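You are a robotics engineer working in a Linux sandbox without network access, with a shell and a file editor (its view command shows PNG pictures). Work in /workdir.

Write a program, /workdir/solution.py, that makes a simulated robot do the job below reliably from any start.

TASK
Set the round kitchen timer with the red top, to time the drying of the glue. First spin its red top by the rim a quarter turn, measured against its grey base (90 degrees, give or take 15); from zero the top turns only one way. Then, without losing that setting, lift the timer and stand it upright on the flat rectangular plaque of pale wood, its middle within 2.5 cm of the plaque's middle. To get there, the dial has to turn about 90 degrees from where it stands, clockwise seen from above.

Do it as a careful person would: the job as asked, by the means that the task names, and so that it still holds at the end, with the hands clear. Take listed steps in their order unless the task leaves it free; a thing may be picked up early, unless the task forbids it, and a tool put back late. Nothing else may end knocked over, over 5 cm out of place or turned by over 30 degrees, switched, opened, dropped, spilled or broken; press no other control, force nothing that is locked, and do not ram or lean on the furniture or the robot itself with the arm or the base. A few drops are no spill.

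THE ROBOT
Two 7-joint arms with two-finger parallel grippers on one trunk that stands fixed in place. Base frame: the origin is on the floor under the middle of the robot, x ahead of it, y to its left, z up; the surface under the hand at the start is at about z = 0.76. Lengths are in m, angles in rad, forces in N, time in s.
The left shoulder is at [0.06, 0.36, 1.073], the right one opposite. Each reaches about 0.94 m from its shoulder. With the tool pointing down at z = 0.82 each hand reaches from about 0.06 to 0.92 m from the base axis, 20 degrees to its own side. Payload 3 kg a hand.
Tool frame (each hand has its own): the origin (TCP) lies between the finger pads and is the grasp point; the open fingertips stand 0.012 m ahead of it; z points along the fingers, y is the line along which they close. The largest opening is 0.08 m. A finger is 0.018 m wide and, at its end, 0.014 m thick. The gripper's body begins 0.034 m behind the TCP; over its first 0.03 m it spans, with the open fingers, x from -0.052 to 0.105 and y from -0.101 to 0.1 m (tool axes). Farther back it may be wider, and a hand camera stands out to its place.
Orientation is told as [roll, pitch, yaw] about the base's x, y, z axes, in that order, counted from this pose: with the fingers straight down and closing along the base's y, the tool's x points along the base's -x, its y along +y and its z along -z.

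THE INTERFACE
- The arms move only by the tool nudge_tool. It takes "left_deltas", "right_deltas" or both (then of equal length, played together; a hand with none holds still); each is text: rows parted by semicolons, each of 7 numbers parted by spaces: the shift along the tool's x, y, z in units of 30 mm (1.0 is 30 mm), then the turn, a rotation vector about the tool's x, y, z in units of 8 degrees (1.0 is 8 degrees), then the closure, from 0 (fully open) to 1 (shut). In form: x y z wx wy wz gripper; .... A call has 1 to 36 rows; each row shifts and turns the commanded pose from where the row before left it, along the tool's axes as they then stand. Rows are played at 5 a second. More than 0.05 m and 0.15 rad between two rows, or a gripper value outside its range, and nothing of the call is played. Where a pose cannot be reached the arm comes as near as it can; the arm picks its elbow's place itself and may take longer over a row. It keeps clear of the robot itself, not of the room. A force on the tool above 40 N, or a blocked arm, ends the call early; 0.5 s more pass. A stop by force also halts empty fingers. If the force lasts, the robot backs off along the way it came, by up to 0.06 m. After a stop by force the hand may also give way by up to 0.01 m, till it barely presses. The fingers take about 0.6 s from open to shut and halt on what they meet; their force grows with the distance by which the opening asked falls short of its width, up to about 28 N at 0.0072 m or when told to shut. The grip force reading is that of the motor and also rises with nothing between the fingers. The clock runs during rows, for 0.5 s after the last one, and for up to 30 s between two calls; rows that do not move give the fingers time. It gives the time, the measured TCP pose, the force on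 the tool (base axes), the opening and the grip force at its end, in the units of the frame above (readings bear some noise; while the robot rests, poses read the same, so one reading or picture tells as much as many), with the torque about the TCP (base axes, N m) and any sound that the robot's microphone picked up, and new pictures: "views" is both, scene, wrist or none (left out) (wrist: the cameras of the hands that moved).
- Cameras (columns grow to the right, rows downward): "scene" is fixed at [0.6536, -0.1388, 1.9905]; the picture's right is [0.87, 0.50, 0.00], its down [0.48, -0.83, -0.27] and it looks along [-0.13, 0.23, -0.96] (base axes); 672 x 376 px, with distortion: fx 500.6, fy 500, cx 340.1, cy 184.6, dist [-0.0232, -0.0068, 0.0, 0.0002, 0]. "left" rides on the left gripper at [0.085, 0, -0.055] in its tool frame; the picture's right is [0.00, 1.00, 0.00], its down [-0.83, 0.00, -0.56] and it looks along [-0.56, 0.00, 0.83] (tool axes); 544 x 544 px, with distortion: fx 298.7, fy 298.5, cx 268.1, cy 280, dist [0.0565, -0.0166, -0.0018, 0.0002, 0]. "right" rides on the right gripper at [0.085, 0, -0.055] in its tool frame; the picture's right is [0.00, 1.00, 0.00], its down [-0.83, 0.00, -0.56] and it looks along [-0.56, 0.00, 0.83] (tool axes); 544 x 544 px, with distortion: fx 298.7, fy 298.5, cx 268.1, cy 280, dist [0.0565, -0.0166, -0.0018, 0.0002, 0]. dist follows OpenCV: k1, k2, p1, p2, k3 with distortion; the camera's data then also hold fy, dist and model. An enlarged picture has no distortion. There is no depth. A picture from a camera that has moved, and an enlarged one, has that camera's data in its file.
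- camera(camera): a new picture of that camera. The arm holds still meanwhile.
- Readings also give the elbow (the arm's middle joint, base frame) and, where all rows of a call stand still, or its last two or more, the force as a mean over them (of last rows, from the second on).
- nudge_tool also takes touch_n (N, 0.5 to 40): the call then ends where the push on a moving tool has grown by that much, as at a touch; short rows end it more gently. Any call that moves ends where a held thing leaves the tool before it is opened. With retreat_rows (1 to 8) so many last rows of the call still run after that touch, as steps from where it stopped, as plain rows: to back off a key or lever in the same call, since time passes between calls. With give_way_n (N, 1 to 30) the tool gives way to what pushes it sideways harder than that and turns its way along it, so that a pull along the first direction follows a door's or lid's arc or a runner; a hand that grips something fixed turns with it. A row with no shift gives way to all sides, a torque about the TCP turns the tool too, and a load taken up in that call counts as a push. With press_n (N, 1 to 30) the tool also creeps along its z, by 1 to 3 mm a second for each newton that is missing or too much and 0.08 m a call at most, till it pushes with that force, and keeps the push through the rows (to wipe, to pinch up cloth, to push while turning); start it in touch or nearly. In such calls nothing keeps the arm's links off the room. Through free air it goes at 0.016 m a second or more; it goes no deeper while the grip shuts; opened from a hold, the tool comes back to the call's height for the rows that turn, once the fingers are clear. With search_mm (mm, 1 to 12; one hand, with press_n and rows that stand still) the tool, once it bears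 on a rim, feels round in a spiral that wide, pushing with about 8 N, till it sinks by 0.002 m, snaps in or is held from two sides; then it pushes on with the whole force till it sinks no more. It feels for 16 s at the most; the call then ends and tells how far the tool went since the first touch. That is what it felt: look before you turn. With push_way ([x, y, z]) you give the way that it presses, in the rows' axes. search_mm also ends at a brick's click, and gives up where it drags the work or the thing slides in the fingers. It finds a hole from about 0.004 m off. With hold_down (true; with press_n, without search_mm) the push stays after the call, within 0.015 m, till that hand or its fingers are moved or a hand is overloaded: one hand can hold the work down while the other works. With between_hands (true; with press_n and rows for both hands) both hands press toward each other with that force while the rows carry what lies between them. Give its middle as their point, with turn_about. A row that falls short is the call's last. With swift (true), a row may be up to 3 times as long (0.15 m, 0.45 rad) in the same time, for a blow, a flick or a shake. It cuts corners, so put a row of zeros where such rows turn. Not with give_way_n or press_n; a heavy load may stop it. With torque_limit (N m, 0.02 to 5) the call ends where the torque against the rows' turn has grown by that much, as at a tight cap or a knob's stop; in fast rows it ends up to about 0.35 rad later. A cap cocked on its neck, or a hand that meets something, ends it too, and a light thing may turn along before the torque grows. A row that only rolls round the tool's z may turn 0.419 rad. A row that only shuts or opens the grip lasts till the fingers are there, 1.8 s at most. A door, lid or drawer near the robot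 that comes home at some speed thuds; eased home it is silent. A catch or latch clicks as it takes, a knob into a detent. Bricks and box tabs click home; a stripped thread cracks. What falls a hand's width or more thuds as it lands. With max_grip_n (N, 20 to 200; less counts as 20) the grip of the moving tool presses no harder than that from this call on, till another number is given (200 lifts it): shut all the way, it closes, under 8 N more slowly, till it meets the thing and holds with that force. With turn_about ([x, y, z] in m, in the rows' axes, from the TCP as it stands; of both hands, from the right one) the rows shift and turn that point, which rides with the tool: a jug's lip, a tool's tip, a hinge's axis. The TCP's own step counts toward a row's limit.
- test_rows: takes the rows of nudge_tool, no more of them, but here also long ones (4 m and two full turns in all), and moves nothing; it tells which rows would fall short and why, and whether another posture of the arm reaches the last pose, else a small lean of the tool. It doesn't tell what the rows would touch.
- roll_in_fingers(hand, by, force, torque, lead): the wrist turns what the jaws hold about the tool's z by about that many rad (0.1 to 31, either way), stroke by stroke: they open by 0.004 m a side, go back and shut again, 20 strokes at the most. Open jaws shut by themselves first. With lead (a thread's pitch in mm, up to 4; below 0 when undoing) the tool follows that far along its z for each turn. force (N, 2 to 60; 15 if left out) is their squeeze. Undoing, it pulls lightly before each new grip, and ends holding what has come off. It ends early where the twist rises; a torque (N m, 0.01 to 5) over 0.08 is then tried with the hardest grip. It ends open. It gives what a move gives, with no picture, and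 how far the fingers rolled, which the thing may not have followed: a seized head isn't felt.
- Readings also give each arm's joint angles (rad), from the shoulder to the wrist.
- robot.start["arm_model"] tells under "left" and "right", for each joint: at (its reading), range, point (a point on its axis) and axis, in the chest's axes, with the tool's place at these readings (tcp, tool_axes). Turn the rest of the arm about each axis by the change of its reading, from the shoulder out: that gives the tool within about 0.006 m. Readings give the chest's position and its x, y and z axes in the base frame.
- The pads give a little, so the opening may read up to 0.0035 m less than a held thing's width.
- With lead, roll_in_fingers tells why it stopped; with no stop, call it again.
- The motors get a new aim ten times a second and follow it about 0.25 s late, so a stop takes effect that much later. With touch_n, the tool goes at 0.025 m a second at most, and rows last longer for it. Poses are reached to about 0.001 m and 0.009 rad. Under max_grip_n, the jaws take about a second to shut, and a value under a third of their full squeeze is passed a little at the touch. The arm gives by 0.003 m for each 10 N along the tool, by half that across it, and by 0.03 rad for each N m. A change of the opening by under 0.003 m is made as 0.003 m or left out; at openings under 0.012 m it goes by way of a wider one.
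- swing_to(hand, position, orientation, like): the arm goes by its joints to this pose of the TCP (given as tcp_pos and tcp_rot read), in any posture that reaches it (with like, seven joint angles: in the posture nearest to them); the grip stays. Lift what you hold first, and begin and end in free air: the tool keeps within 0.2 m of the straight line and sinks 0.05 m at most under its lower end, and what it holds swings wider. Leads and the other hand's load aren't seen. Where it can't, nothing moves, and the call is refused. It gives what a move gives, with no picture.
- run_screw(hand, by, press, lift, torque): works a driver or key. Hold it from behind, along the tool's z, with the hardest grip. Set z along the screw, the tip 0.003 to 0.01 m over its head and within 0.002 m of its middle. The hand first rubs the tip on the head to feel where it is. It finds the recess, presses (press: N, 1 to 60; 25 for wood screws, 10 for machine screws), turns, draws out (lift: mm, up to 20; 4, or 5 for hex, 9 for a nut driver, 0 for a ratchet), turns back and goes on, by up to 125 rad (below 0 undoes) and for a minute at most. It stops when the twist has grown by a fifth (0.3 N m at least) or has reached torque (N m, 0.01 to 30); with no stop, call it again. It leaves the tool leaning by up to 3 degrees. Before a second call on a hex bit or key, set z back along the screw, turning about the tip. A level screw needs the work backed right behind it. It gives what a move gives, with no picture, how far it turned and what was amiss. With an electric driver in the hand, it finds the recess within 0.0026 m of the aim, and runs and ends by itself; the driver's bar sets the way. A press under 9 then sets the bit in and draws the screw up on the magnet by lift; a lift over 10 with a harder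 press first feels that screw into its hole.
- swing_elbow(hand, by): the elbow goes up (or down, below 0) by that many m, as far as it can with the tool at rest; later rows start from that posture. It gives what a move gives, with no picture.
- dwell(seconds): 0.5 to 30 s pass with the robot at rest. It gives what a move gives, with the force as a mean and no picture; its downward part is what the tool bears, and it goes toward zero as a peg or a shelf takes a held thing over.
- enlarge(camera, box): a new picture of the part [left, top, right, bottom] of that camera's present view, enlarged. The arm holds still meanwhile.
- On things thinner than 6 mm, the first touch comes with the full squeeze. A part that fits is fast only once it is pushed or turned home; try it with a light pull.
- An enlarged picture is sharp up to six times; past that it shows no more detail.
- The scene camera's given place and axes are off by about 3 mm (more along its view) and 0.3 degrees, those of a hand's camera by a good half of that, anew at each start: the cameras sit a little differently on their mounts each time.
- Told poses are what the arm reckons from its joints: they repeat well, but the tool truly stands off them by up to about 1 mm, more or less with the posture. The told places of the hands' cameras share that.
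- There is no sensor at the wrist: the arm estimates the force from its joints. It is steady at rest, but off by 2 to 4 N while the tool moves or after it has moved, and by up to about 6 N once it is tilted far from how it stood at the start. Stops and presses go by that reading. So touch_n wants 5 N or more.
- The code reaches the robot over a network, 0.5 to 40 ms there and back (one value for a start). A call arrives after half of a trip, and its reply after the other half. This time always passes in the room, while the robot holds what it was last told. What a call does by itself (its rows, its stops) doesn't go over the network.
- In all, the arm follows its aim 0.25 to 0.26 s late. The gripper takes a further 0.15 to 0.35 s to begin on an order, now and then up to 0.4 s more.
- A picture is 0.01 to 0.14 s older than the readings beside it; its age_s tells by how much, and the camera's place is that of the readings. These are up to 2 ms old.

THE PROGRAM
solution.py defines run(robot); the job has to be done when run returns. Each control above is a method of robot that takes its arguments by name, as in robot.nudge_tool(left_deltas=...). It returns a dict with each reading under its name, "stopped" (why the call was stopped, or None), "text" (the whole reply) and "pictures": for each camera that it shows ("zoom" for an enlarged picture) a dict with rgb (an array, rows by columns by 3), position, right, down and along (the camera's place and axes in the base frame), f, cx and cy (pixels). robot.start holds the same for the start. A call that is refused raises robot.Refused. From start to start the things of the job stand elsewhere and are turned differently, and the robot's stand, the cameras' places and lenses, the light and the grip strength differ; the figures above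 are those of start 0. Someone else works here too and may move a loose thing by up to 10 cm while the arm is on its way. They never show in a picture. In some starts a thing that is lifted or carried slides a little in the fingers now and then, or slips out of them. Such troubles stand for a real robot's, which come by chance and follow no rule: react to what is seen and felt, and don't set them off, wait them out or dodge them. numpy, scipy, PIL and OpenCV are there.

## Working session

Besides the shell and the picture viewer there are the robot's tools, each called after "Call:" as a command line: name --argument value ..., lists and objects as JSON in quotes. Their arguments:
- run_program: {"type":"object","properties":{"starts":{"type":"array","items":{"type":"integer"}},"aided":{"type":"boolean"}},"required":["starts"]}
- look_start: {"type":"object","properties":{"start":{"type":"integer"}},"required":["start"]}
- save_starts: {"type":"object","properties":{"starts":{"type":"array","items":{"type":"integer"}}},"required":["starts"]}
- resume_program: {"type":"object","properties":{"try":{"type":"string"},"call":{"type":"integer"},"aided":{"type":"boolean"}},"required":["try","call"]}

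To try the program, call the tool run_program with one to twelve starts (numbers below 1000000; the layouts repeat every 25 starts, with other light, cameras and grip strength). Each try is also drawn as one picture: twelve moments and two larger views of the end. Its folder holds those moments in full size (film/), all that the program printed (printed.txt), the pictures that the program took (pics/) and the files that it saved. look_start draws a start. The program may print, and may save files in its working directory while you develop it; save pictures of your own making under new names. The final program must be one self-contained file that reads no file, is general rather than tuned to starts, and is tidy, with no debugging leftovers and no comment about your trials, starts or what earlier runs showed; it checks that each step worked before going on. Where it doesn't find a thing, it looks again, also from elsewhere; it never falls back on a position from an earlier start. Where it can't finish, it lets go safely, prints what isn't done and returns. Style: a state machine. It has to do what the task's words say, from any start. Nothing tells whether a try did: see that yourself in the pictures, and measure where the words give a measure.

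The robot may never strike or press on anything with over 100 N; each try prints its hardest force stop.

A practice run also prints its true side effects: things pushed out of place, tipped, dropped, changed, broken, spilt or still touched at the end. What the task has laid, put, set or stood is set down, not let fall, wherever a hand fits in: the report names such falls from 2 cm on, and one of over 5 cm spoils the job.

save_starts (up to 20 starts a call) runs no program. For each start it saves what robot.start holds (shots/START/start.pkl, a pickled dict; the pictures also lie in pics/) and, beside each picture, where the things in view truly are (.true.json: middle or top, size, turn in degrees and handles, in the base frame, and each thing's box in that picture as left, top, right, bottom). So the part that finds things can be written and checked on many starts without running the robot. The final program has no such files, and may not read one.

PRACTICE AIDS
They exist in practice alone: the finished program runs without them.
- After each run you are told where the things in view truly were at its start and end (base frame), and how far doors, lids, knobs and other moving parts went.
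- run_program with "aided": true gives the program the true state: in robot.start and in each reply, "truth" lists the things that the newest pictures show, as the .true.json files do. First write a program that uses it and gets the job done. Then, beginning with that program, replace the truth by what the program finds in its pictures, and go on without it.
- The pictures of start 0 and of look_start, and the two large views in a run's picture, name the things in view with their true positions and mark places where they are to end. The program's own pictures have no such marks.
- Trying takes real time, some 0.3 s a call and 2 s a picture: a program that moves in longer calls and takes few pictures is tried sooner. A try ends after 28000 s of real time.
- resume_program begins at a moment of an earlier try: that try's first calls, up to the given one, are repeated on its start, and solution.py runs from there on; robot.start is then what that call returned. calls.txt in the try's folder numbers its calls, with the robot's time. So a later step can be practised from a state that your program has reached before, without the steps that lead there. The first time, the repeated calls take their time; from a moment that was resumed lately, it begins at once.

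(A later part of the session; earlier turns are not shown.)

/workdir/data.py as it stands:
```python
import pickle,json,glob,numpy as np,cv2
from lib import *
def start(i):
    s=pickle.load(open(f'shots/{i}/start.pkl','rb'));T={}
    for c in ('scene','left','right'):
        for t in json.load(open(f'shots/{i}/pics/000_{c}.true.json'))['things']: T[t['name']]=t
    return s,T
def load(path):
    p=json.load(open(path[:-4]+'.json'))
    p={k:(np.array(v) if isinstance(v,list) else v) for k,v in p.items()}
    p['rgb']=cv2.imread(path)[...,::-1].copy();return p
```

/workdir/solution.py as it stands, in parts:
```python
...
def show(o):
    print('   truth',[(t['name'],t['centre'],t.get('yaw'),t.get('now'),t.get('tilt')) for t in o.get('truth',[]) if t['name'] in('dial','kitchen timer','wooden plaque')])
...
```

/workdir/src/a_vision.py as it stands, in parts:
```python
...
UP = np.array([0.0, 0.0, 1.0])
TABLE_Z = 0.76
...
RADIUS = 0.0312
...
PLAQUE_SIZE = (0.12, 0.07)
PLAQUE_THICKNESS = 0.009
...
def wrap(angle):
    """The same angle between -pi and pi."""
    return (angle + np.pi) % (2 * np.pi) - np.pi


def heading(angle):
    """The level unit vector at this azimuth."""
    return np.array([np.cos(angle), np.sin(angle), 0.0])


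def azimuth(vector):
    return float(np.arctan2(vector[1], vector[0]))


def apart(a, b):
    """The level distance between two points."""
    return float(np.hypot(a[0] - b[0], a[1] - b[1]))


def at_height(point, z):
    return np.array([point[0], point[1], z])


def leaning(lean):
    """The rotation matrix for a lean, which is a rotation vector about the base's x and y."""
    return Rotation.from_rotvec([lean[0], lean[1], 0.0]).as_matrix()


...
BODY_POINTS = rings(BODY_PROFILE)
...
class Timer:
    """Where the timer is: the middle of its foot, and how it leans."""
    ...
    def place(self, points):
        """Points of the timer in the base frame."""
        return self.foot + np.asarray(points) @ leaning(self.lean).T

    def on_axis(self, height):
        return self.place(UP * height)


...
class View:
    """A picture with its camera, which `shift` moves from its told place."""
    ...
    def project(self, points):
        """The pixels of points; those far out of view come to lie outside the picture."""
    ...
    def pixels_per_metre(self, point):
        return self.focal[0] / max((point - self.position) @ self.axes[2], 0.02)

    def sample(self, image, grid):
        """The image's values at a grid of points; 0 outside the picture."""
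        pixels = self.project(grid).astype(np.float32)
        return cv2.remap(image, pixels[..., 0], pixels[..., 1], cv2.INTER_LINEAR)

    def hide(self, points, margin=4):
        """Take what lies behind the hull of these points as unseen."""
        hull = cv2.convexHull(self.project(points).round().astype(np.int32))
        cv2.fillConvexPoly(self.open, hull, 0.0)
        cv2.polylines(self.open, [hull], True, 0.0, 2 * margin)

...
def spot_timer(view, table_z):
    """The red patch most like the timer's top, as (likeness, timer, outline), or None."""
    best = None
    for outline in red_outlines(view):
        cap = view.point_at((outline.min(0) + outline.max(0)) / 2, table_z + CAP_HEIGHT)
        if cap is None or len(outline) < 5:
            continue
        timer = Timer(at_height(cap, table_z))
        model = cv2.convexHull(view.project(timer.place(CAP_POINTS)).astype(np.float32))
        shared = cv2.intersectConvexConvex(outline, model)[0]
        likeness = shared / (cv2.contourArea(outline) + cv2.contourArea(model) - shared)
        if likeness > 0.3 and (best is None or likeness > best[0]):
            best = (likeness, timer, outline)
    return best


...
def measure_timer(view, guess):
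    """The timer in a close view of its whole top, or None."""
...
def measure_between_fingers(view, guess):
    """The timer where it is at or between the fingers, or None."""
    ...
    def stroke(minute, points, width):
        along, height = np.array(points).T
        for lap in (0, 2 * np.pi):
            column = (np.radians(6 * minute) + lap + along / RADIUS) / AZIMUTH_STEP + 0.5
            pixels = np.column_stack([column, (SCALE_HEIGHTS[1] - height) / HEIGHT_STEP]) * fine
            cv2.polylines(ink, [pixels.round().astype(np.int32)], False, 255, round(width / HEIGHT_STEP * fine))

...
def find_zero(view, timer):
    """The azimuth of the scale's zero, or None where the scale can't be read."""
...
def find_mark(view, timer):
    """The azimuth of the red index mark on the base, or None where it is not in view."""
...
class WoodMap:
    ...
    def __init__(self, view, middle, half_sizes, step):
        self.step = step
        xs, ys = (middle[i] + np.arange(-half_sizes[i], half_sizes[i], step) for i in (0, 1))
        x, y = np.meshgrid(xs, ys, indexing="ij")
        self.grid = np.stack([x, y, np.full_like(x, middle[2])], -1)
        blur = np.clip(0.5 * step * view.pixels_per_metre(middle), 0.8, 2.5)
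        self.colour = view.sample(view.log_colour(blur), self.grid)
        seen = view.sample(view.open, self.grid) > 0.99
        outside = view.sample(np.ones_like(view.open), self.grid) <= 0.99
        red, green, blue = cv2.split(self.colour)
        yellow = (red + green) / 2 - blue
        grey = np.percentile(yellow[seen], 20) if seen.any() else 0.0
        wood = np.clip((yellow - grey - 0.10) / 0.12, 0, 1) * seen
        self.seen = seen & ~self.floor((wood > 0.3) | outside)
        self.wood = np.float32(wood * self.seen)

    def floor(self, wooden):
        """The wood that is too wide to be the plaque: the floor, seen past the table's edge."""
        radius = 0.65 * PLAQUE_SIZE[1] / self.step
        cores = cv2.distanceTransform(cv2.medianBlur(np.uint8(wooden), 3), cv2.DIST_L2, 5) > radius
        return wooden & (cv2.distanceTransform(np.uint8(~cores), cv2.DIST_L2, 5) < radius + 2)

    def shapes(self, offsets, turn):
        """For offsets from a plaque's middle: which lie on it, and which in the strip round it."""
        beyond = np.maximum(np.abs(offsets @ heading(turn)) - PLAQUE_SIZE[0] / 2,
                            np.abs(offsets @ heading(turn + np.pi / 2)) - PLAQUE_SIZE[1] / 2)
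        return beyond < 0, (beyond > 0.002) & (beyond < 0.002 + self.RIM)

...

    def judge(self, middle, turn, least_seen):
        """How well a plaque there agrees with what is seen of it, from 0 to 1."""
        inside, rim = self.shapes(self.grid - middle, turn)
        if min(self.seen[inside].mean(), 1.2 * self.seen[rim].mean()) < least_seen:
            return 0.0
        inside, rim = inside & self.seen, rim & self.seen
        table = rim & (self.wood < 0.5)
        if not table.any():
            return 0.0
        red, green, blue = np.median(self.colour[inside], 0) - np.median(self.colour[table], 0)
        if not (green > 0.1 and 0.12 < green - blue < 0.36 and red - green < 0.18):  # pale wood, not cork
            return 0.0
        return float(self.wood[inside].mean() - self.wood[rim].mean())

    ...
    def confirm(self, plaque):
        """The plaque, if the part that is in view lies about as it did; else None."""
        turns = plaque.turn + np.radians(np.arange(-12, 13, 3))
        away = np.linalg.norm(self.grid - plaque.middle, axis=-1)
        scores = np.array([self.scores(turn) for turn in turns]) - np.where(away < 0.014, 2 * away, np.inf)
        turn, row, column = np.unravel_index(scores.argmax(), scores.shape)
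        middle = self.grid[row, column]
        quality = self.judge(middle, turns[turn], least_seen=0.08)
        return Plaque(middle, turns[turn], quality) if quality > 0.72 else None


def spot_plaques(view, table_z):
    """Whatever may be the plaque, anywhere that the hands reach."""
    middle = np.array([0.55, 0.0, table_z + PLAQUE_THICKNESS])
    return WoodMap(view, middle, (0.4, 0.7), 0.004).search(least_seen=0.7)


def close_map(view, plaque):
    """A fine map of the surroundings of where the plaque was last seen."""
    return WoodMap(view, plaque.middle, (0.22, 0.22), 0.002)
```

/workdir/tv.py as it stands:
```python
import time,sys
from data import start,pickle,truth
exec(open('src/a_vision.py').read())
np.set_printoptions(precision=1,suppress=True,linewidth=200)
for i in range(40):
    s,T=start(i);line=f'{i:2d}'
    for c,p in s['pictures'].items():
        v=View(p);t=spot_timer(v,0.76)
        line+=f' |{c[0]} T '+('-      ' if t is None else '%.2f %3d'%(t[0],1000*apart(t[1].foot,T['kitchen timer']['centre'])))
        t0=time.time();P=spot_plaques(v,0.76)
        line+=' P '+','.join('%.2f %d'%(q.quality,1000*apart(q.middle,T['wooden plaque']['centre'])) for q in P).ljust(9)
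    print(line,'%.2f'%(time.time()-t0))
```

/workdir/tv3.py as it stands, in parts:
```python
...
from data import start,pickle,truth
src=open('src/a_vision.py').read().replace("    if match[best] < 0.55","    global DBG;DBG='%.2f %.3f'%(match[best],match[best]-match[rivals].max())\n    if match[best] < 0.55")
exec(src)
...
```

View /workdir/pics/s.png

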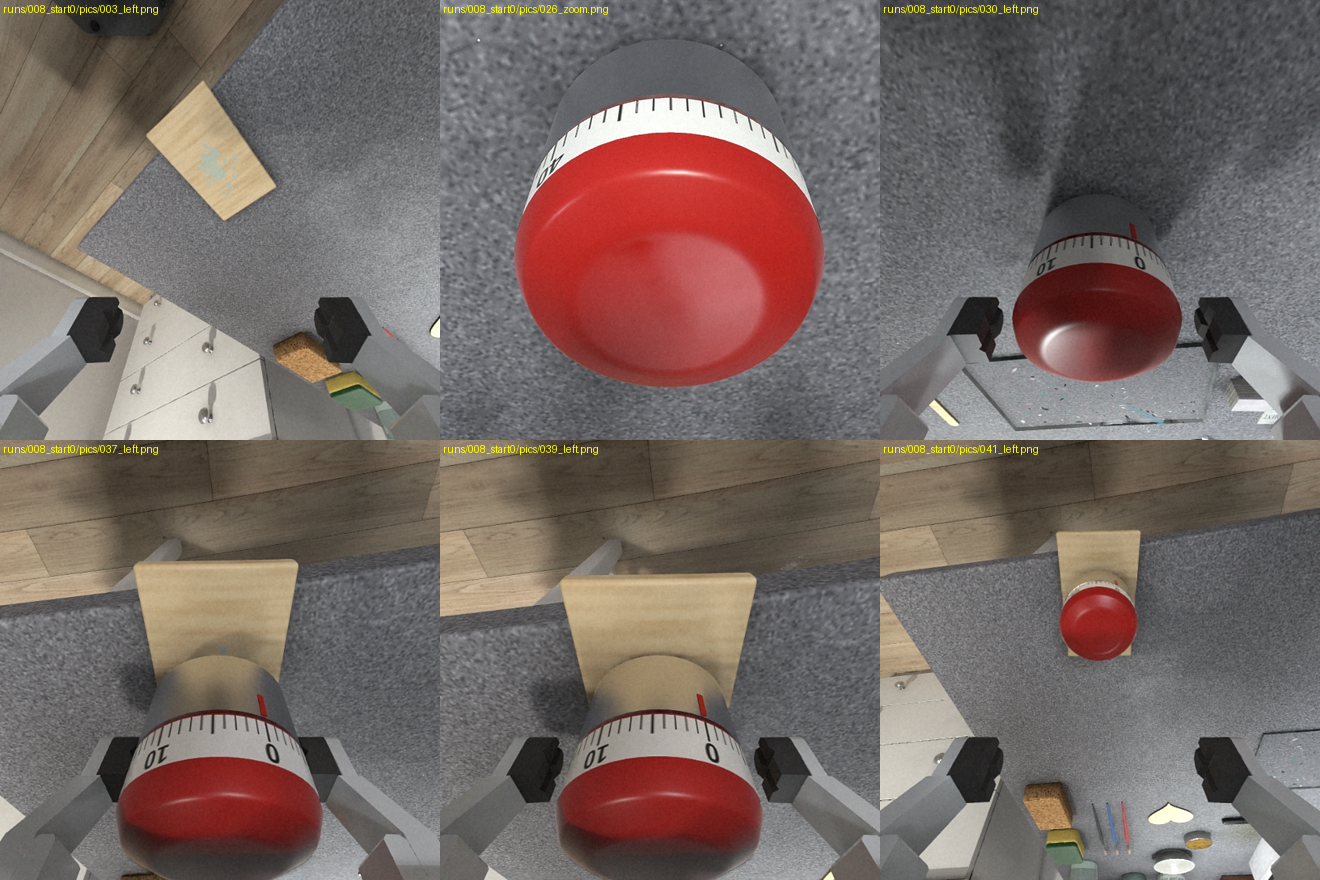

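```bash
cd /workdir && python3 - <<'E'
s=open('src/a_vision.py').read()
old=s[s.index("        seen = view.sample(view.open, self.grid) > 0.99"):s.index("    def floor(self, wooden):")]
new='''        framed = view.sample(np.ones_like(view.open), self.grid) > 0.99
        seen = view.sample(view.open, self.grid) > 0.99
        red, green, blue = cv2.split(self.colour)
        yellow = (red + green) / 2 - blue
        grey = np.percentile(yellow[seen], 20) if seen.any() else 0.0
        wood = np.clip((yellow - grey - 0.10) / 0.12, 0, 1) * seen
        self.framed = framed & ~self.floor((wood > 0.3) | ~framed)
        self.seen = seen & self.framed
        self.wood = np.float32(wood * self.seen)

'''
s=s.replace(old,new)
old=s[s.index("    def judge(self, middle, turn, least_seen):"):s.index("        inside, rim = inside & self.seen, rim & self.seen")]
new='''    def judge(self, middle, turn, least_framed):
        """How well a plaque there agrees with what is seen of it, from 0 to 1."""
        inside, rim = self.shapes(self.grid - middle, turn)
        cells = np.prod(PLAQUE_SIZE) / self.step ** 2
        if self.framed[inside].sum() < least_framed * cells or self.seen[inside].sum() < 0.08 * cells:
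            return 0.0
        if self.framed[rim].mean() < 0.8 * least_framed:
            return 0.0
'''
s=s.replace(old,new).replace("least_seen=0.08","least_framed=0.3").replace("least_seen","least_framed")
open('src/a_vision.py','w').write(s)
E
cat > src/b_job.py <<'E'


# ---------------------------------------------------------------------------- moving a hand

POINTING_DOWN = np.diag([-1.0, 1.0, -1.0])  # the tool's axes at zero roll, pitch and yaw
UPRIGHT = np.zeros(2)
OPEN, SHUT = 0.0, 1.0


def tool_axes(yaw, lean):
    return leaning(lean) @ Rotation.from_rotvec(UP * yaw).as_matrix() @ POINTING_DOWN


class Hand:
    """One arm with its gripper and camera. Its fingers point down, or lean a little."""
    REACH = 0.80  # level, from the shoulder
    YAW_RANGE = 2.55  # either way from the middle of the wrist's range

    def __init__(self, robot, side):
        self.robot = robot
        self.side = side
        self.sign = 1 if side == "left" else -1
        self.shoulder = np.array([0.06, 0.36 * self.sign, 1.073])
        self.reading = robot.start
        self.closure = OPEN
        self.camera_shift = None  # true less told place of the camera, in the tool's axes

    @property
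    def position(self):
        return np.array(self.reading[f"{self.side}_tcp_pos"], float)

    @property
    def axes(self):
        return Rotation.from_euler("xyz", self.reading[f"{self.side}_tcp_rot"]).as_matrix() @ POINTING_DOWN

    @property
    def lean(self):
        tilt = np.cross(UP, -self.axes[:, 2])[:2]
        return tilt / np.sinc(np.arcsin(np.linalg.norm(tilt)) / np.pi)

    @property
    def yaw(self):
        """The azimuth that the camera looks toward, counted without a jump over the wrist's range."""
        middle = self.middle_yaw(self.position)
        return middle + wrap(azimuth(-leaning(self.lean).T @ self.axes[:, 0]) - middle)

    @property
    def gap(self):
        return self.reading[f"{self.side}_finger_gap"]

    @property
    def holding(self):
        """Whether the fingers are shut on something as wide as the timer."""
        return self.closure == SHUT and abs(self.gap - 2 * RADIUS) < 0.006

    def outward(self, point):
        return azimuth(point - self.shoulder)

    def middle_yaw(self, point):
        return self.outward(point) - 0.8 * self.sign

    def reaches(self, point):
        return apart(point, self.shoulder) < self.REACH

    def row(self, shift=(0, 0, 0), turn=(0, 0, 0)):
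        numbers = [*np.divide(shift, 0.03), *np.degrees(turn) / 8, self.closure]
        return " ".join(f"{number:.5f}" for number in numbers)

    def play(self, rows, **options):
        """Play the rows; tells whether they ran to their end."""
        for first in range(0, len(rows), 36):
            deltas = {f"{self.side}_deltas": ";".join(rows[first:first + 36])}
            self.reading = self.robot.nudge_tool(**deltas, **options)
            if self.reading["stopped"]:
                return False
        return True

    def move(self, position, yaw=None, lean=UPRIGHT, step=0.04, **options):
        """Go straight to a pose, at the nearest yaw that the wrist allows; tells whether it got there."""
        middle = self.middle_yaw(position)
        yaw = middle + np.clip(wrap((self.yaw if yaw is None else yaw) - middle), -self.YAW_RANGE, self.YAW_RANGE)
        start, end = np.r_[self.position, self.yaw, self.lean], np.r_[position, yaw, lean]
        way = end - start
        count = int(max(np.linalg.norm(way[:3]) / step, np.linalg.norm(way[3:]) / 0.135)) + 1
        axes = [tool_axes(pose[3], pose[4:]) for pose in np.linspace(start, end, count + 1)]
        rows = [self.row(before.T @ way[:3] / count, Rotation.from_matrix(before.T @ after).as_rotvec())
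                for before, after in zip(axes, axes[1:])]
        return self.play(rows + [self.row()], **options) and np.linalg.norm(self.position - position) < 0.008

    def rise_to(self, z):
        """Draw the hand back along its fingers, if it is lower than this."""
        if self.position[2] < z - 0.003:
            back = self.axes[:, 2] / self.axes[2, 2]
            self.move(self.position + back * (z - self.position[2]), lean=self.lean, step=0.02)

    def grip(self, closure):
        self.closure = closure
        self.play([self.row()] * 3)

    def roll(self, angle, press):
        """Press down with this force, then roll briskly about the fingers, clockwise seen from above."""
        count = int(abs(angle) / 0.35) + 1
        return self.play([self.row()] * 5 + [self.row(turn=(0, 0, angle / count))] * count, press_n=press)

    def view_of(self, picture):
        return View(picture, 0.0 if self.camera_shift is None else self.axes @ self.camera_shift)

    def look(self):
        """The hand camera's view, with the fingers marked as being in the way."""
        view = self.view_of(self.robot.camera(camera=self.side)["pictures"][self.side])
        inner = self.gap / 2
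        finger = np.array([(x, y, z) for x in (-0.011, 0.011)
                           for y, z in ((inner, 0.012), (inner + 0.016, 0.012), (inner, -0.04), (0.1, -0.04))])
        for mirror in ((1, 1, 1), (1, -1, 1)):
            view.hide(self.position + finger * mirror @ self.axes.T)
        return view

    def zoom(self, view, point, radius):
        """An enlarged view of what lies round a point of the present view, or None if that is outside."""
        middle, half = view.project(point), radius * view.pixels_per_metre(point)
        if np.any(middle < 0) or np.any(middle > view.size):
            return None
        box = np.r_[np.maximum(middle - half, 0), np.minimum(middle + half, view.size)]
        reply = self.robot.enlarge(camera=self.side, box=[int(edge) for edge in box])
        return self.view_of(reply["pictures"]["zoom"])


# ---------------------------------------------------------------------------- the job

# Heights of the TCP over the timer's foot.
BODY_GRIP = 0.035
DIAL_GRIP = 0.053
HOVER = 0.095
OVERVIEW = 0.20

CARRY_HEIGHT = 0.03  # of the timer's foot over the table
PLAQUE_Z = TABLE_Z + PLAQUE_THICKNESS

AIM = np.radians(93)  # a little over the quarter turn, as the timer runs down
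SET_WITHIN = np.radians(6)
KEPT_WITHIN = np.radians(12)
PLACED_WITHIN = 0.015
PRESS = 20.0
MOST_VISITS = 25


class State(Enum):
    SURVEY = auto()
    SEARCH = auto()
    CHECK_PLAQUE = auto()
    LOCATE = auto()
    CALIBRATE = auto()
    READ_DIAL = auto()
    DECIDE = auto()
    GRIP_DIAL = auto()
    TURN = auto()
    GRIP_BODY = auto()
    LIFT = auto()
    CARRY = auto()
    AIM = auto()
    SET_DOWN = auto()
    RELEASE = auto()
    VERIFY = auto()
    GIVE_UP = auto()
    DONE = auto()


class Job:
    """The state machine: each state is the method of its name, and returns the next state.

    Whenever the hand lets go, the timer is located and read anew, and DECIDE goes on from
    what is seen. So a short turn, a slip or a thing that was moved is made good on the next round.
    """

    def __init__(self, robot):
        self.robot = robot
        self.hands = [Hand(robot, "left"), Hand(robot, "right")]
        self.hand = self.hands[0]
        self.timer = None
        self.plaque = None
        self.candidates = []  # what looked like the plaque from afar
        self.rejected = []  # and proved to be something else
        self.setting = 0.0  # the dial's turn against the base: as read, or as expected after a stroke
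        self.is_set = False
        self.stroke = 0.0
        self.table_spot = None  # where the timer last stood on the bare table
        self.goal = None  # where its foot is being carried
        self.in_hand = None  # its foot in the tool's frame while it is carried

    def run(self):
        state, visits = State.SURVEY, Counter()
        while state is not State.DONE:
            visits[state] += 1
            if visits[state] > MOST_VISITS:
                state = State.GIVE_UP
            try:
                state = getattr(self, state.name.lower())()
            except self.robot.Refused as refusal:
                print(f"Refused in {state.name}: {refusal}")
                state = State.DONE if state is State.GIVE_UP else State.GIVE_UP

    # ------------------------------------------------------------------------ finding the things

    def survey(self):
        """With both hands out of the way, find the timer and the plaque from afar."""
        for hand in self.hands:
            hand.rise_to(TABLE_Z + OVERVIEW)
            hand.move(np.array([0.33, 0.5 * hand.sign, 1.1]), yaw=-0.8 * hand.sign)
        self.timer, self.candidates = None, []
        found = self.note(View(self.robot.camera(camera="scene")["pictures"]["scene"]))
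        return State.CHECK_PLAQUE if found else State.SEARCH

    def search(self):
        """Look over the table with the hand cameras, for what the scene camera didn't show."""
        for hand in self.hands:
            parked, yaw = hand.position, hand.yaw
            for x, y in ((0.42, 0.3), (0.42, 0.0), (0.58, 0.0), (0.58, 0.3)):
                hand.move(np.array([x, y * hand.sign, 1.06]), yaw=0.0)
                if self.note(hand.look()):
                    break
            hand.move(parked, yaw)
            if self.timer and self.candidates:
                return State.CHECK_PLAQUE
        return State.GIVE_UP

    def note(self, view):
        """Take in what a wide view shows; tells whether timer and plaque have both been spotted."""
        likeness, timer = spot_timer(view, TABLE_Z)
        if likeness > 0.65:
            self.timer = timer
            view.hide(timer.place(BODY_POINTS), margin=2)
        self.candidates += [plaque for plaque in spot_plaques(view, TABLE_Z)
                            if all(apart(plaque.middle, other) > 0.04 for other in self.rejected)
                            and any(hand.reaches(plaque.middle) for hand in self.hands)]
        return bool(self.timer and self.candidates)

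    def check_plaque(self):
        """Choose the hand, and have it take a close look at the likeliest plaque."""
        candidate, foot = self.candidates[0], self.timer.foot
        self.hand = hand = min(self.hands, key=lambda hand: (
            not hand.reaches(foot), max(apart(hand.shoulder, foot), apart(hand.shoulder, candidate.middle))))
        self.overlook(candidate.middle, hand.outward(candidate.middle))
        self.plaque = self.find_plaque(self.view_past_timer(), candidate, least_framed=0.7)
        if self.plaque is None:
            self.rejected.append(candidate.middle)
            return State.SURVEY
        return State.LOCATE

    def locate(self):
        """Bring the open hand over the timer, and measure where the timer stands."""
        hand, foot = self.hand, self.timer.foot
        if not hand.reaches(foot):
            return State.SURVEY
        hand.rise_to(PLAQUE_Z + HOVER if apart(hand.position, foot) > 0.02 else foot[2] + HOVER)
        hand.move(foot + UP * HOVER)
        if self.inspect_timer() is None:
            hand.rise_to(TABLE_Z + OVERVIEW)
            likeness, timer = spot_timer(hand.look(), TABLE_Z)
            if likeness < 0.5:
                return State.SURVEY
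            self.timer = timer
            return State.LOCATE
        if not self.over_timer():
            return State.LOCATE
        return State.CALIBRATE if hand.camera_shift is None else State.READ_DIAL

    def calibrate(self):
        """Find how the camera sits on its mount, from two sides of the timer on the table."""
        hand, first, axes = self.hand, self.timer.foot, self.hand.axes
        middle = hand.middle_yaw(first)
        hand.move(hand.position, hand.yaw + np.copysign(2.0, middle - hand.yaw))
        if self.inspect_timer() is None:
            return State.LOCATE
        equations = np.vstack([(axes - hand.axes)[:2], hand.axes[2]])
        shift = np.linalg.solve(equations, np.r_[(self.timer.foot - first)[:2], TABLE_Z - self.timer.foot[2]])
        if np.linalg.norm(shift) < 0.012:
            hand.camera_shift = shift
            self.timer.foot += hand.axes @ shift
        return State.LOCATE

    def overlook(self, point, yaw):
        """Raise the hand to where its camera sees the surroundings of a point."""
        self.hand.rise_to(TABLE_Z + OVERVIEW)
        self.hand.move(at_height(point - 0.02 * heading(yaw), TABLE_Z + OVERVIEW), yaw)

    def view_past_timer(self):
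        """A wide hand view in which the timer, if it shows, is marked as being in the way."""
        view = self.hand.look()
        likeness, timer = spot_timer(view, self.timer.foot[2])
        if likeness > 0.5:
            view.hide(timer.place(BODY_POINTS))
        return view

    @staticmethod
    def find_plaque(view, last, least_framed):
        """The plaque where it was last seen or else near there, or None."""
        wood = close_map(view, last)
        return wood.confirm(last) or next(iter(wood.search(least_framed)), None)

    def inspect_timer(self):
        """Measure the timer under the hand; gives the enlarged view, or None if it isn't there."""
        view = self.hand.look()
        likeness, guess = spot_timer(view, self.timer.foot[2])
        close = self.hand.zoom(view, guess.on_axis(0.04), 0.05) if likeness > 0.5 else None
        timer = close and measure_timer(close, guess)
        if timer is None:
            return None
        self.timer = timer
        return close

    def over_timer(self):
        return apart(self.hand.position, self.timer.foot) < 0.008

    # ------------------------------------------------------------------------ setting the dial

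    def read_dial(self):
        """Turn the camera to the index mark, and read the scale against it."""
        hand = self.hand
        for further in np.radians([0, 0, 70, -70, 140, -140]):
            view = self.inspect_timer()
            if view is None or not self.over_timer():
                break
            zero, mark = find_zero(view, self.timer), find_mark(view, self.timer)
            if zero is not None and mark is not None:
                self.setting = wrap(mark - zero - AIM) + AIM
                return State.DECIDE
            yaw = hand.yaw + 1.0 if zero is None else zero + self.setting + further + np.pi
            hand.move(self.timer.foot + UP * HOVER, yaw)
        return State.LOCATE

    def decide(self):
        """Choose the next step from how the timer stands and what its dial reads."""
        timer = self.timer
        self.is_set = abs(self.setting - AIM) < (KEPT_WITHIN if self.is_set else SET_WITHIN)
        raised = timer.foot[2] > (TABLE_Z + PLAQUE_Z) / 2
        if timer.tilt > 0:
            return State.GRIP_BODY
        timer.foot[2] = PLAQUE_Z if raised else TABLE_Z
        if raised:
            return State.VERIFY if self.is_set else State.GRIP_BODY
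        self.table_spot = timer.foot.copy()
        return State.GRIP_BODY if self.is_set else State.GRIP_DIAL

    def grip_dial(self):
        """Take the red top by its rim, with the wrist wound up for the stroke."""
        self.stroke = (AIM - self.setting) / 0.9  # the base gives way a little
        yaw = self.hand.outward(self.timer.foot) + self.stroke / 2
        return State.TURN if self.take(DIAL_GRIP, yaw) else State.RELEASE

    def turn(self):
        """Turn the top while pressing the base onto the table."""
        self.hand.roll(self.stroke, PRESS)
        self.setting = AIM
        return State.RELEASE

    def take(self, height, yaw):
        """Shut the fingers on the timer at this height; tells whether they hold it."""
        hand, timer = self.hand, self.timer
        if not hand.move(timer.on_axis(HOVER), yaw, timer.lean):
            return False
        if not hand.move(timer.on_axis(height), yaw, timer.lean, step=0.01, touch_n=8):
            return False
        seen = measure_between_fingers(hand.look(), timer)
        if seen is None or apart(seen.foot, timer.foot) > 0.005:
            return False
        hand.grip(SHUT)
        return hand.holding

    def release(self):
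        """Open the fingers and draw them clear."""
        self.hand.grip(OPEN)
        self.hand.rise_to(self.timer.foot[2] + HOVER)
        return State.LOCATE

    # ------------------------------------------------------------------------ moving the timer

    def grip_body(self):
        """Take the timer across top and base together, so that neither can turn against the other."""
        yaw = self.along_plaque()
        return State.LIFT if self.take(BODY_GRIP, yaw) else State.RELEASE

    def along_plaque(self):
        """The yaw at which the camera has one end of the plaque before it."""
        middle = self.hand.middle_yaw(self.plaque.middle)
        return middle + wrap(2 * (self.plaque.turn - middle)) / 2

    def lift(self):
        """Lift the timer, upright: for the plaque if it is set, else for the table to be set there."""
        hand = self.hand
        self.in_hand = np.array([0.0, 0.0, BODY_GRIP])
        if not self.is_set:
            self.goal = self.table_spot
        elif hand.reaches(self.plaque.middle):
            self.goal = self.plaque.middle
        else:  # halfway, for the other hand to take over
            self.goal = at_height((self.timer.foot + self.plaque.middle) / 2, TABLE_Z)
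        self.bring_foot_to(at_height(self.timer.foot, TABLE_Z + CARRY_HEIGHT), step=0.015)
        return State.CARRY

    def carry(self):
        """Check the hold, then carry the timer a stretch toward its goal."""
        if self.check_hold() is None:
            return State.RELEASE
        way = at_height(self.goal - self.timer.foot, 0.0)
        length = np.linalg.norm(way)
        if length < 0.004:
            return State.AIM
        stretch = self.timer.foot + way / np.ceil(length / 0.13)
        self.bring_foot_to(at_height(stretch, TABLE_Z + CARRY_HEIGHT), step=0.025)
        return State.CARRY

    def aim(self):
        """Make sure that the plaque lies under the timer, or follow it to where it is now."""
        if self.goal[2] < PLAQUE_Z:
            return State.SET_DOWN
        view = self.check_hold()
        if view is None:
            return State.RELEASE
        view.hide(self.timer.place(BODY_POINTS))
        plaque = self.find_plaque(view, self.plaque, least_framed=0.35)
        if plaque is None or not self.hand.reaches(plaque.middle):
            self.goal = self.table_spot
            return State.CARRY
        self.plaque, self.goal = plaque, plaque.middle
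        return State.SET_DOWN if apart(self.goal, self.timer.foot) < 0.007 else State.CARRY

    def set_down(self):
        """Lower the timer till it is felt to stand."""
        self.bring_foot_to(at_height(self.timer.foot, TABLE_Z - 0.008), step=0.004, touch_n=6)
        if self.goal[2] < PLAQUE_Z:
            self.hand.grip(OPEN)
            return State.SURVEY
        return State.RELEASE

    def bring_foot_to(self, foot, **options):
        hand = self.hand
        hand.move(foot - tool_axes(hand.yaw, UPRIGHT) @ self.in_hand, **options)
        self.timer = Timer(hand.position + hand.axes @ self.in_hand)

    def check_hold(self):
        """See how the timer sits in the fingers; gives the view, or None if they have lost it."""
        hand = self.hand
        if not hand.holding:
            return None
        view = hand.look()
        seen = measure_between_fingers(view, self.timer)
        if seen is not None:
            self.timer = seen
            self.in_hand = hand.axes.T @ (seen.foot - hand.position)
        return view

    # ------------------------------------------------------------------------ ending

    def verify(self):
        """With the hand clear, see that the timer stands on the middle of the plaque."""
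        foot = self.timer.foot
        self.overlook(foot, self.along_plaque())
        view = self.hand.look()
        likeness, timer = spot_timer(view, PLAQUE_Z)
        if likeness < 0.5 or apart(timer.foot, foot) > 0.015:
            return State.LOCATE
        view.hide(self.timer.place(BODY_POINTS))
        plaque = self.find_plaque(view, self.plaque, least_framed=0.7)
        if plaque is None:
            return State.SURVEY
        self.plaque = plaque
        if apart(foot, plaque.middle) > PLACED_WITHIN:
            return State.GRIP_BODY
        print(f"Done: the dial reads {np.degrees(self.setting):.0f} degrees, and the timer stands "
              f"{1000 * apart(foot, plaque.middle):.0f} mm from the middle of the plaque.")
        return State.DONE

    def give_up(self):
        """Set down what is held, take the hand away, and tell what is left to do."""
        print("Not done: " + ("the dial is set, but the timer is not seen to stand on the plaque." if self.is_set
                              else "the dial is not set, and the timer is not placed on the plaque."))
        hand = self.hand
        if hand.holding:
            hand.move(at_height(hand.position, TABLE_Z + BODY_GRIP - 0.008), step=0.004, touch_n=6)
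        hand.grip(OPEN)
        hand.rise_to(TABLE_Z + OVERVIEW)
        return State.DONE


def run(robot):
    Job(robot).run()
E
python3 - <<'E'
s=open('/workdir/src/a_vision.py').read()
s=s.replace('''    """The red patch most like the timer's top, as (likeness, timer, outline), or None."""
    best = None
''','''    """The red patch most like the timer's top, as its likeness from 0 to 1 and the timer (or None)."""
    best = (0.0, None)
''').replace('''        if likeness > 0.3 and (best is None or likeness > best[0]):
            best = (likeness, timer, outline)''','''        if likeness > best[0]:
            best = (likeness, timer)''')
open('/workdir/src/a_vision.py','w').write(s)
E
cat > src/z_dev.py <<'E'


def _wrap_state(name):
    inner = getattr(Job, name)
    def outer(self):
        nxt = inner(self)
        h = self.hand; o = h.reading; t = self.timer
        line = f"{o['time']:.1f} {name}>{nxt.name} {h.side[0]} {np.round(h.position*1000).astype(int)} y{h.yaw:.2f} g{h.gap*1000:.1f}"
        if t is not None: line += f" T{np.round(t.foot*1000,1)} {np.degrees(t.tilt):.0f}"
        if name in ('read_dial',): line += f" set {np.degrees(self.setting):.1f}"
        if name == 'turn': line += f" stroke {np.degrees(self.stroke):.1f} F{o[h.side+'_contact_force']}"
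        if name == 'calibrate': line += f" shift {None if h.camera_shift is None else np.round(h.camera_shift*1000,1)}"
        if name in ('carry', 'lift'): line += f" in {np.round(self.in_hand*1000,1)}"
        if name in ('check_plaque', 'aim', 'verify') and self.plaque: line += f" P{np.round(self.plaque.middle[:2]*1000)} q{self.plaque.quality:.2f}"
        if name in ('survey',): line += " C" + str([(np.round(c.middle[:2],2).tolist(), round(c.quality,2)) for c in self.candidates])
        if o['stopped']: line += ' STOP ' + o['stopped'][11:70]
        print(line)
        return nxt
    setattr(Job, name, outer)


for _s in State:
    if _s is not State.DONE:
        _wrap_state(_s.name.lower())
E
cat > dev.sh <<'E'
#!/bin/bash
cat src/a_vision.py src/b_job.py src/z_dev.py > solution.py
E
chmod +x dev.sh; ./dev.sh; sed -i "s/if t is None else/if t[1] is None else/" tv.py; python3 tv.py | cut -c1-130; python3 tv3.py
```

```text
 0 |s T 0.90   7 P 0.64 7    |r T 0.49  23 P           |l T 0.85   8 P           0.25
 1 |s T 0.94   1 P 0.83 2    |r T 0.09 328 P           |l T 0.12 332 P           0.22
 2 |s T 0.91   6 P 0.94 1    |r T 0.12 440 P 0.95 1    |l T 0.90   0 P           0.24
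 3 |s T 0.94   2 P 0.92 5    |r T 0.12 496 P 0.93 1    |l T 0.19 470 P           0.24
 4 |s T 0.97   5 P 0.93 7    |r T 0.59  13 P 0.93 3    |l T 0.15 376 P           0.26
 5 |s T 0.94   3 P 0.90 8    |r T 0.12 507 P 0.93 1    |l T 0.83   4 P           0.24
 6 |s T 0.78   8 P 0.83 4    |r T 0.09 444 P 0.95 3    |l T 0.82   5 P           0.24
 7 |s T 0.94   1 P 0.91 2    |r T 0.11 477 P 0.91 2    |l T 0.83   5 P           0.23
 8 |s T 0.94   1 P 0.90 2,0.68 470 |r T 0.11 470 P 0.94 6    |l T -       P           0.23
 9 |s T 0.94   5 P 0.95 5    |r T 0.11 416 P           |l T 0.14 410 P           0.24
10 |s T 0.87   4 P 0.91 5    |r T 0.11 479 P 0.95 5    |l T 0.83   5 P           0.23
11 |s T 0.97   4 P 0.95 4,0.68 122 |r T 0.11 456 P           |l T 0.14 455 P           0.23
12 |s T 0.90   0 P 0.93 2    |r T 0.12 275 P           |l T 0.20 261 P           0.22
13 |s T 0.91   3 P 0.93 3    |r T 0.12 506 P           |l T 0.84   4 P           0.23
14 |s T 0.92   5 P 0.93 5    |r T 0.11 405 P           |l T 0.04  36 P           0.21
15 |s T 0.96   5 P 0.92 2    |r T 0.11 344 P           |l T 0.83   4 P           0.23
16 |s T 0.92   8 P 0.84 9    |r T -       P           |l T 0.83   7 P           0.22
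17 |s T 0.90   4 P 0.95 3    |r T 0.11 312 P 0.93 3    |l T 0.83   6 P           0.23
18 |s T 0.93   8 P 0.91 7    |r T 0.82   7 P 0.95 6    |l T 0.84   1 P           0.23
19 |s T 0.92  12 P 0.91 15,0.64 218 |r T 0.12 418 P           |l T 0.82   2 P           0.22
20 |s T 0.95   5 P 0.79 4,0.63 363 |r T 0.12 435 P 0.95 1    |l T 0.86   3 P           0.22
21 |s T 0.98   8 P 0.94 9    |r T 0.50  19 P 0.93 2    |l T 0.84   3 P 0.92 7    0.23
22 |s T 0.86  15 P 0.78 11   |r T 0.11 470 P 0.93 1    |l T 0.84   5 P           0.22
23 |s T 0.93   3 P 0.82 1    |r T 0.82   5 P 0.96 4    |l T 0.74   8 P           0.21
24 |s T 0.92   4 P 0.93 7,0.63 290 |r T 0.13 466 P           |l T 0.13 417 P           0.21
25 |s T 0.91   3 P 0.92 2,0.71 688 |r T 0.12 456 P           |l T 0.83   6 P           0.21
26 |s T 0.93   0 P 0.91 2    |r T 0.12 362 P           |l T 0.85   4 P 0.63 612  0.22
27 |s T 0.96   1 P 0.93 2    |r T 0.11 432 P 0.92 1    |l T 0.86   4 P           0.22
28 |s T 0.89   6 P 0.90 8    |r T 0.68  10 P 0.89 6    |l T 0.20 464 P           0.22
29 |s T 0.94   4 P 0.92 5    |r T 0.12 392 P 0.94 5    |l T 0.83   4 P           0.21
30 |s T 0.87   4 P 0.73 8    |r T 0.12 513 P 0.95 2    |l T 0.83   5 P           0.21
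31 |s T 0.94   2 P 0.85 5    |r T 0.12 435 P 0.92 1    |l T 0.84   6 P           0.22
32 |s T 0.94   2 P 0.91 3,0.66 480 |r T 0.12 478 P 0.91 2    |l T 0.83   3 P           0.21
33 |s T 0.93   3 P 0.91 8    |r T 0.10 467 P 0.93 2    |l T 0.89   4 P           0.22
34 |s T 0.90  11 P 0.71 13   |r T 0.12 422 P           |l T 0.52  16 P 0.96 3    0.23
35 |s T 0.93   4 P 0.92 4,0.67 441 |r T 0.82   8 P 0.90 3,0.65 321 |l T 0.87   2 P           0.23
36 |s T 0.88   3 P 0.95 4    |r T 0.14  30 P           |l T 0.83   3 P           0.23
37 |s T 0.85   7 P 0.93 4    |r T 0.83   4 P           |l T 0.61  10 P           0.23
38 |s T 0.93   0 P 0.86 4    |r T 0.13 502 P           |l T 0.85   5 P           0.22
39 |s T 0.92   6 P 0.94 6    |r T 0.12 408 P           |l T 0.82   4 P           0.23
0 plaque  S ['0.82 2']['0.82 2'] P [-2.  2.] q 0.82 0.39s
0 over  T [-3.1  0.9  2. ] tilt 0.0 0.01s S ['0.99 6']['0.99 6', '0.90 76'] P [-4.  2.] q 1.00 0.39s
0 down  T [-3.5  0.8  1.9] tilt 0.0 0.01s S ['0.99 6']['0.99 6', '0.93 76'] P [-4.  2.] q 0.99 0.39s
0 up  T [-3.6  1.8  1.6] tilt 0.0 0.02s rel 26 zero -0.3 (0.91 0.137) mark -0.8 S ['0.99 4']['0.99 4'] P [4. 2.] q 0.99 0.37s
0 end  T [-4.1  2.2  1.3] tilt 0.0 0.02s S [][] P [-2.  2.] q 0.95 0.39s
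13 plaque  S ['0.81 2']['0.81 2'] P [2. 0.] q 0.82 0.39s
13 over  T [ 4.3 -1.8 -3.2] tilt 0.0 0.01s S ['0.96 0']['0.96 0'] P [0. 0.] q 0.96 0.38s
13 down  T [ 3.2 -0.6 -3.2] tilt 0.0 0.01s S ['0.91 1']['0.91 1'] P [ 0. -2.] q 0.91 0.38s
13 up  T [ 2.8 -0.1 -2.9] tilt 0.0 0.02s rel 95 zero 0.3 (0.86 0.060) mark None S ['0.90 0']['0.90 0'] P [0. 0.] q 0.91 0.36s
13 end  T [ 2.7  0.1 -4. ] tilt 0.0 0.02s S [][] P [0. 0.] q 0.88 0.38s
16 plaque  S ['0.89 1']['0.89 1'] P [ 0. -2.] q 0.89 0.37s
16 over  T [ 1.8  0.8 -4.4] tilt 0.0 0.01s S ['0.88 0']['0.88 0'] P [0. 0.] q 0.88 0.38s
16 down  T [ 1.8  0.4 -4.9] tilt 0.0 0.01s S ['0.84 0']['0.84 0'] P [0. 0.] q 0.85 0.38s
16 up  T [ 2.5  0.4 -6.5] tilt 0.0 0.02s rel 173 zero 0.2 (0.81 0.113) mark None S ['0.86 0']['0.86 0'] P [0. 0.] q 0.87 0.37s
16 end  T [ 1.9 -0.2 -5.8] tilt 0.0 0.02s S ['0.88 1']['0.88 1'] P [ 0. -2.] q 0.90 0.37s
19 plaque  S ['0.87 0']['0.87 0'] P [0. 0.] q 0.87 0.38s
19 over  T [ 2.9 -0.  -1.4] tilt 0.0 0.01s S ['0.97 0']['0.97 0'] P [0. 0.] q 0.96 0.38s
19 down  T [ 2.4  0.1 -1.1] tilt 0.0 0.01s S ['0.88 2']['0.88 2'] P [-2.  2.] q 0.87 0.38s
19 up  T [ 1.7 -0.  -1.8] tilt 0.0 0.02s rel -169 zero -1.3 (0.69 0.051) mark None S ['0.97 0']['0.97 0'] P [0. 0.] q 0.97 0.38s
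19 end  T [ 1.5 -0.4 -2.9] tilt 0.0 0.02s S ['0.98 0']['0.98 0'] P [0. 0.] q 0.97 0.38s
```

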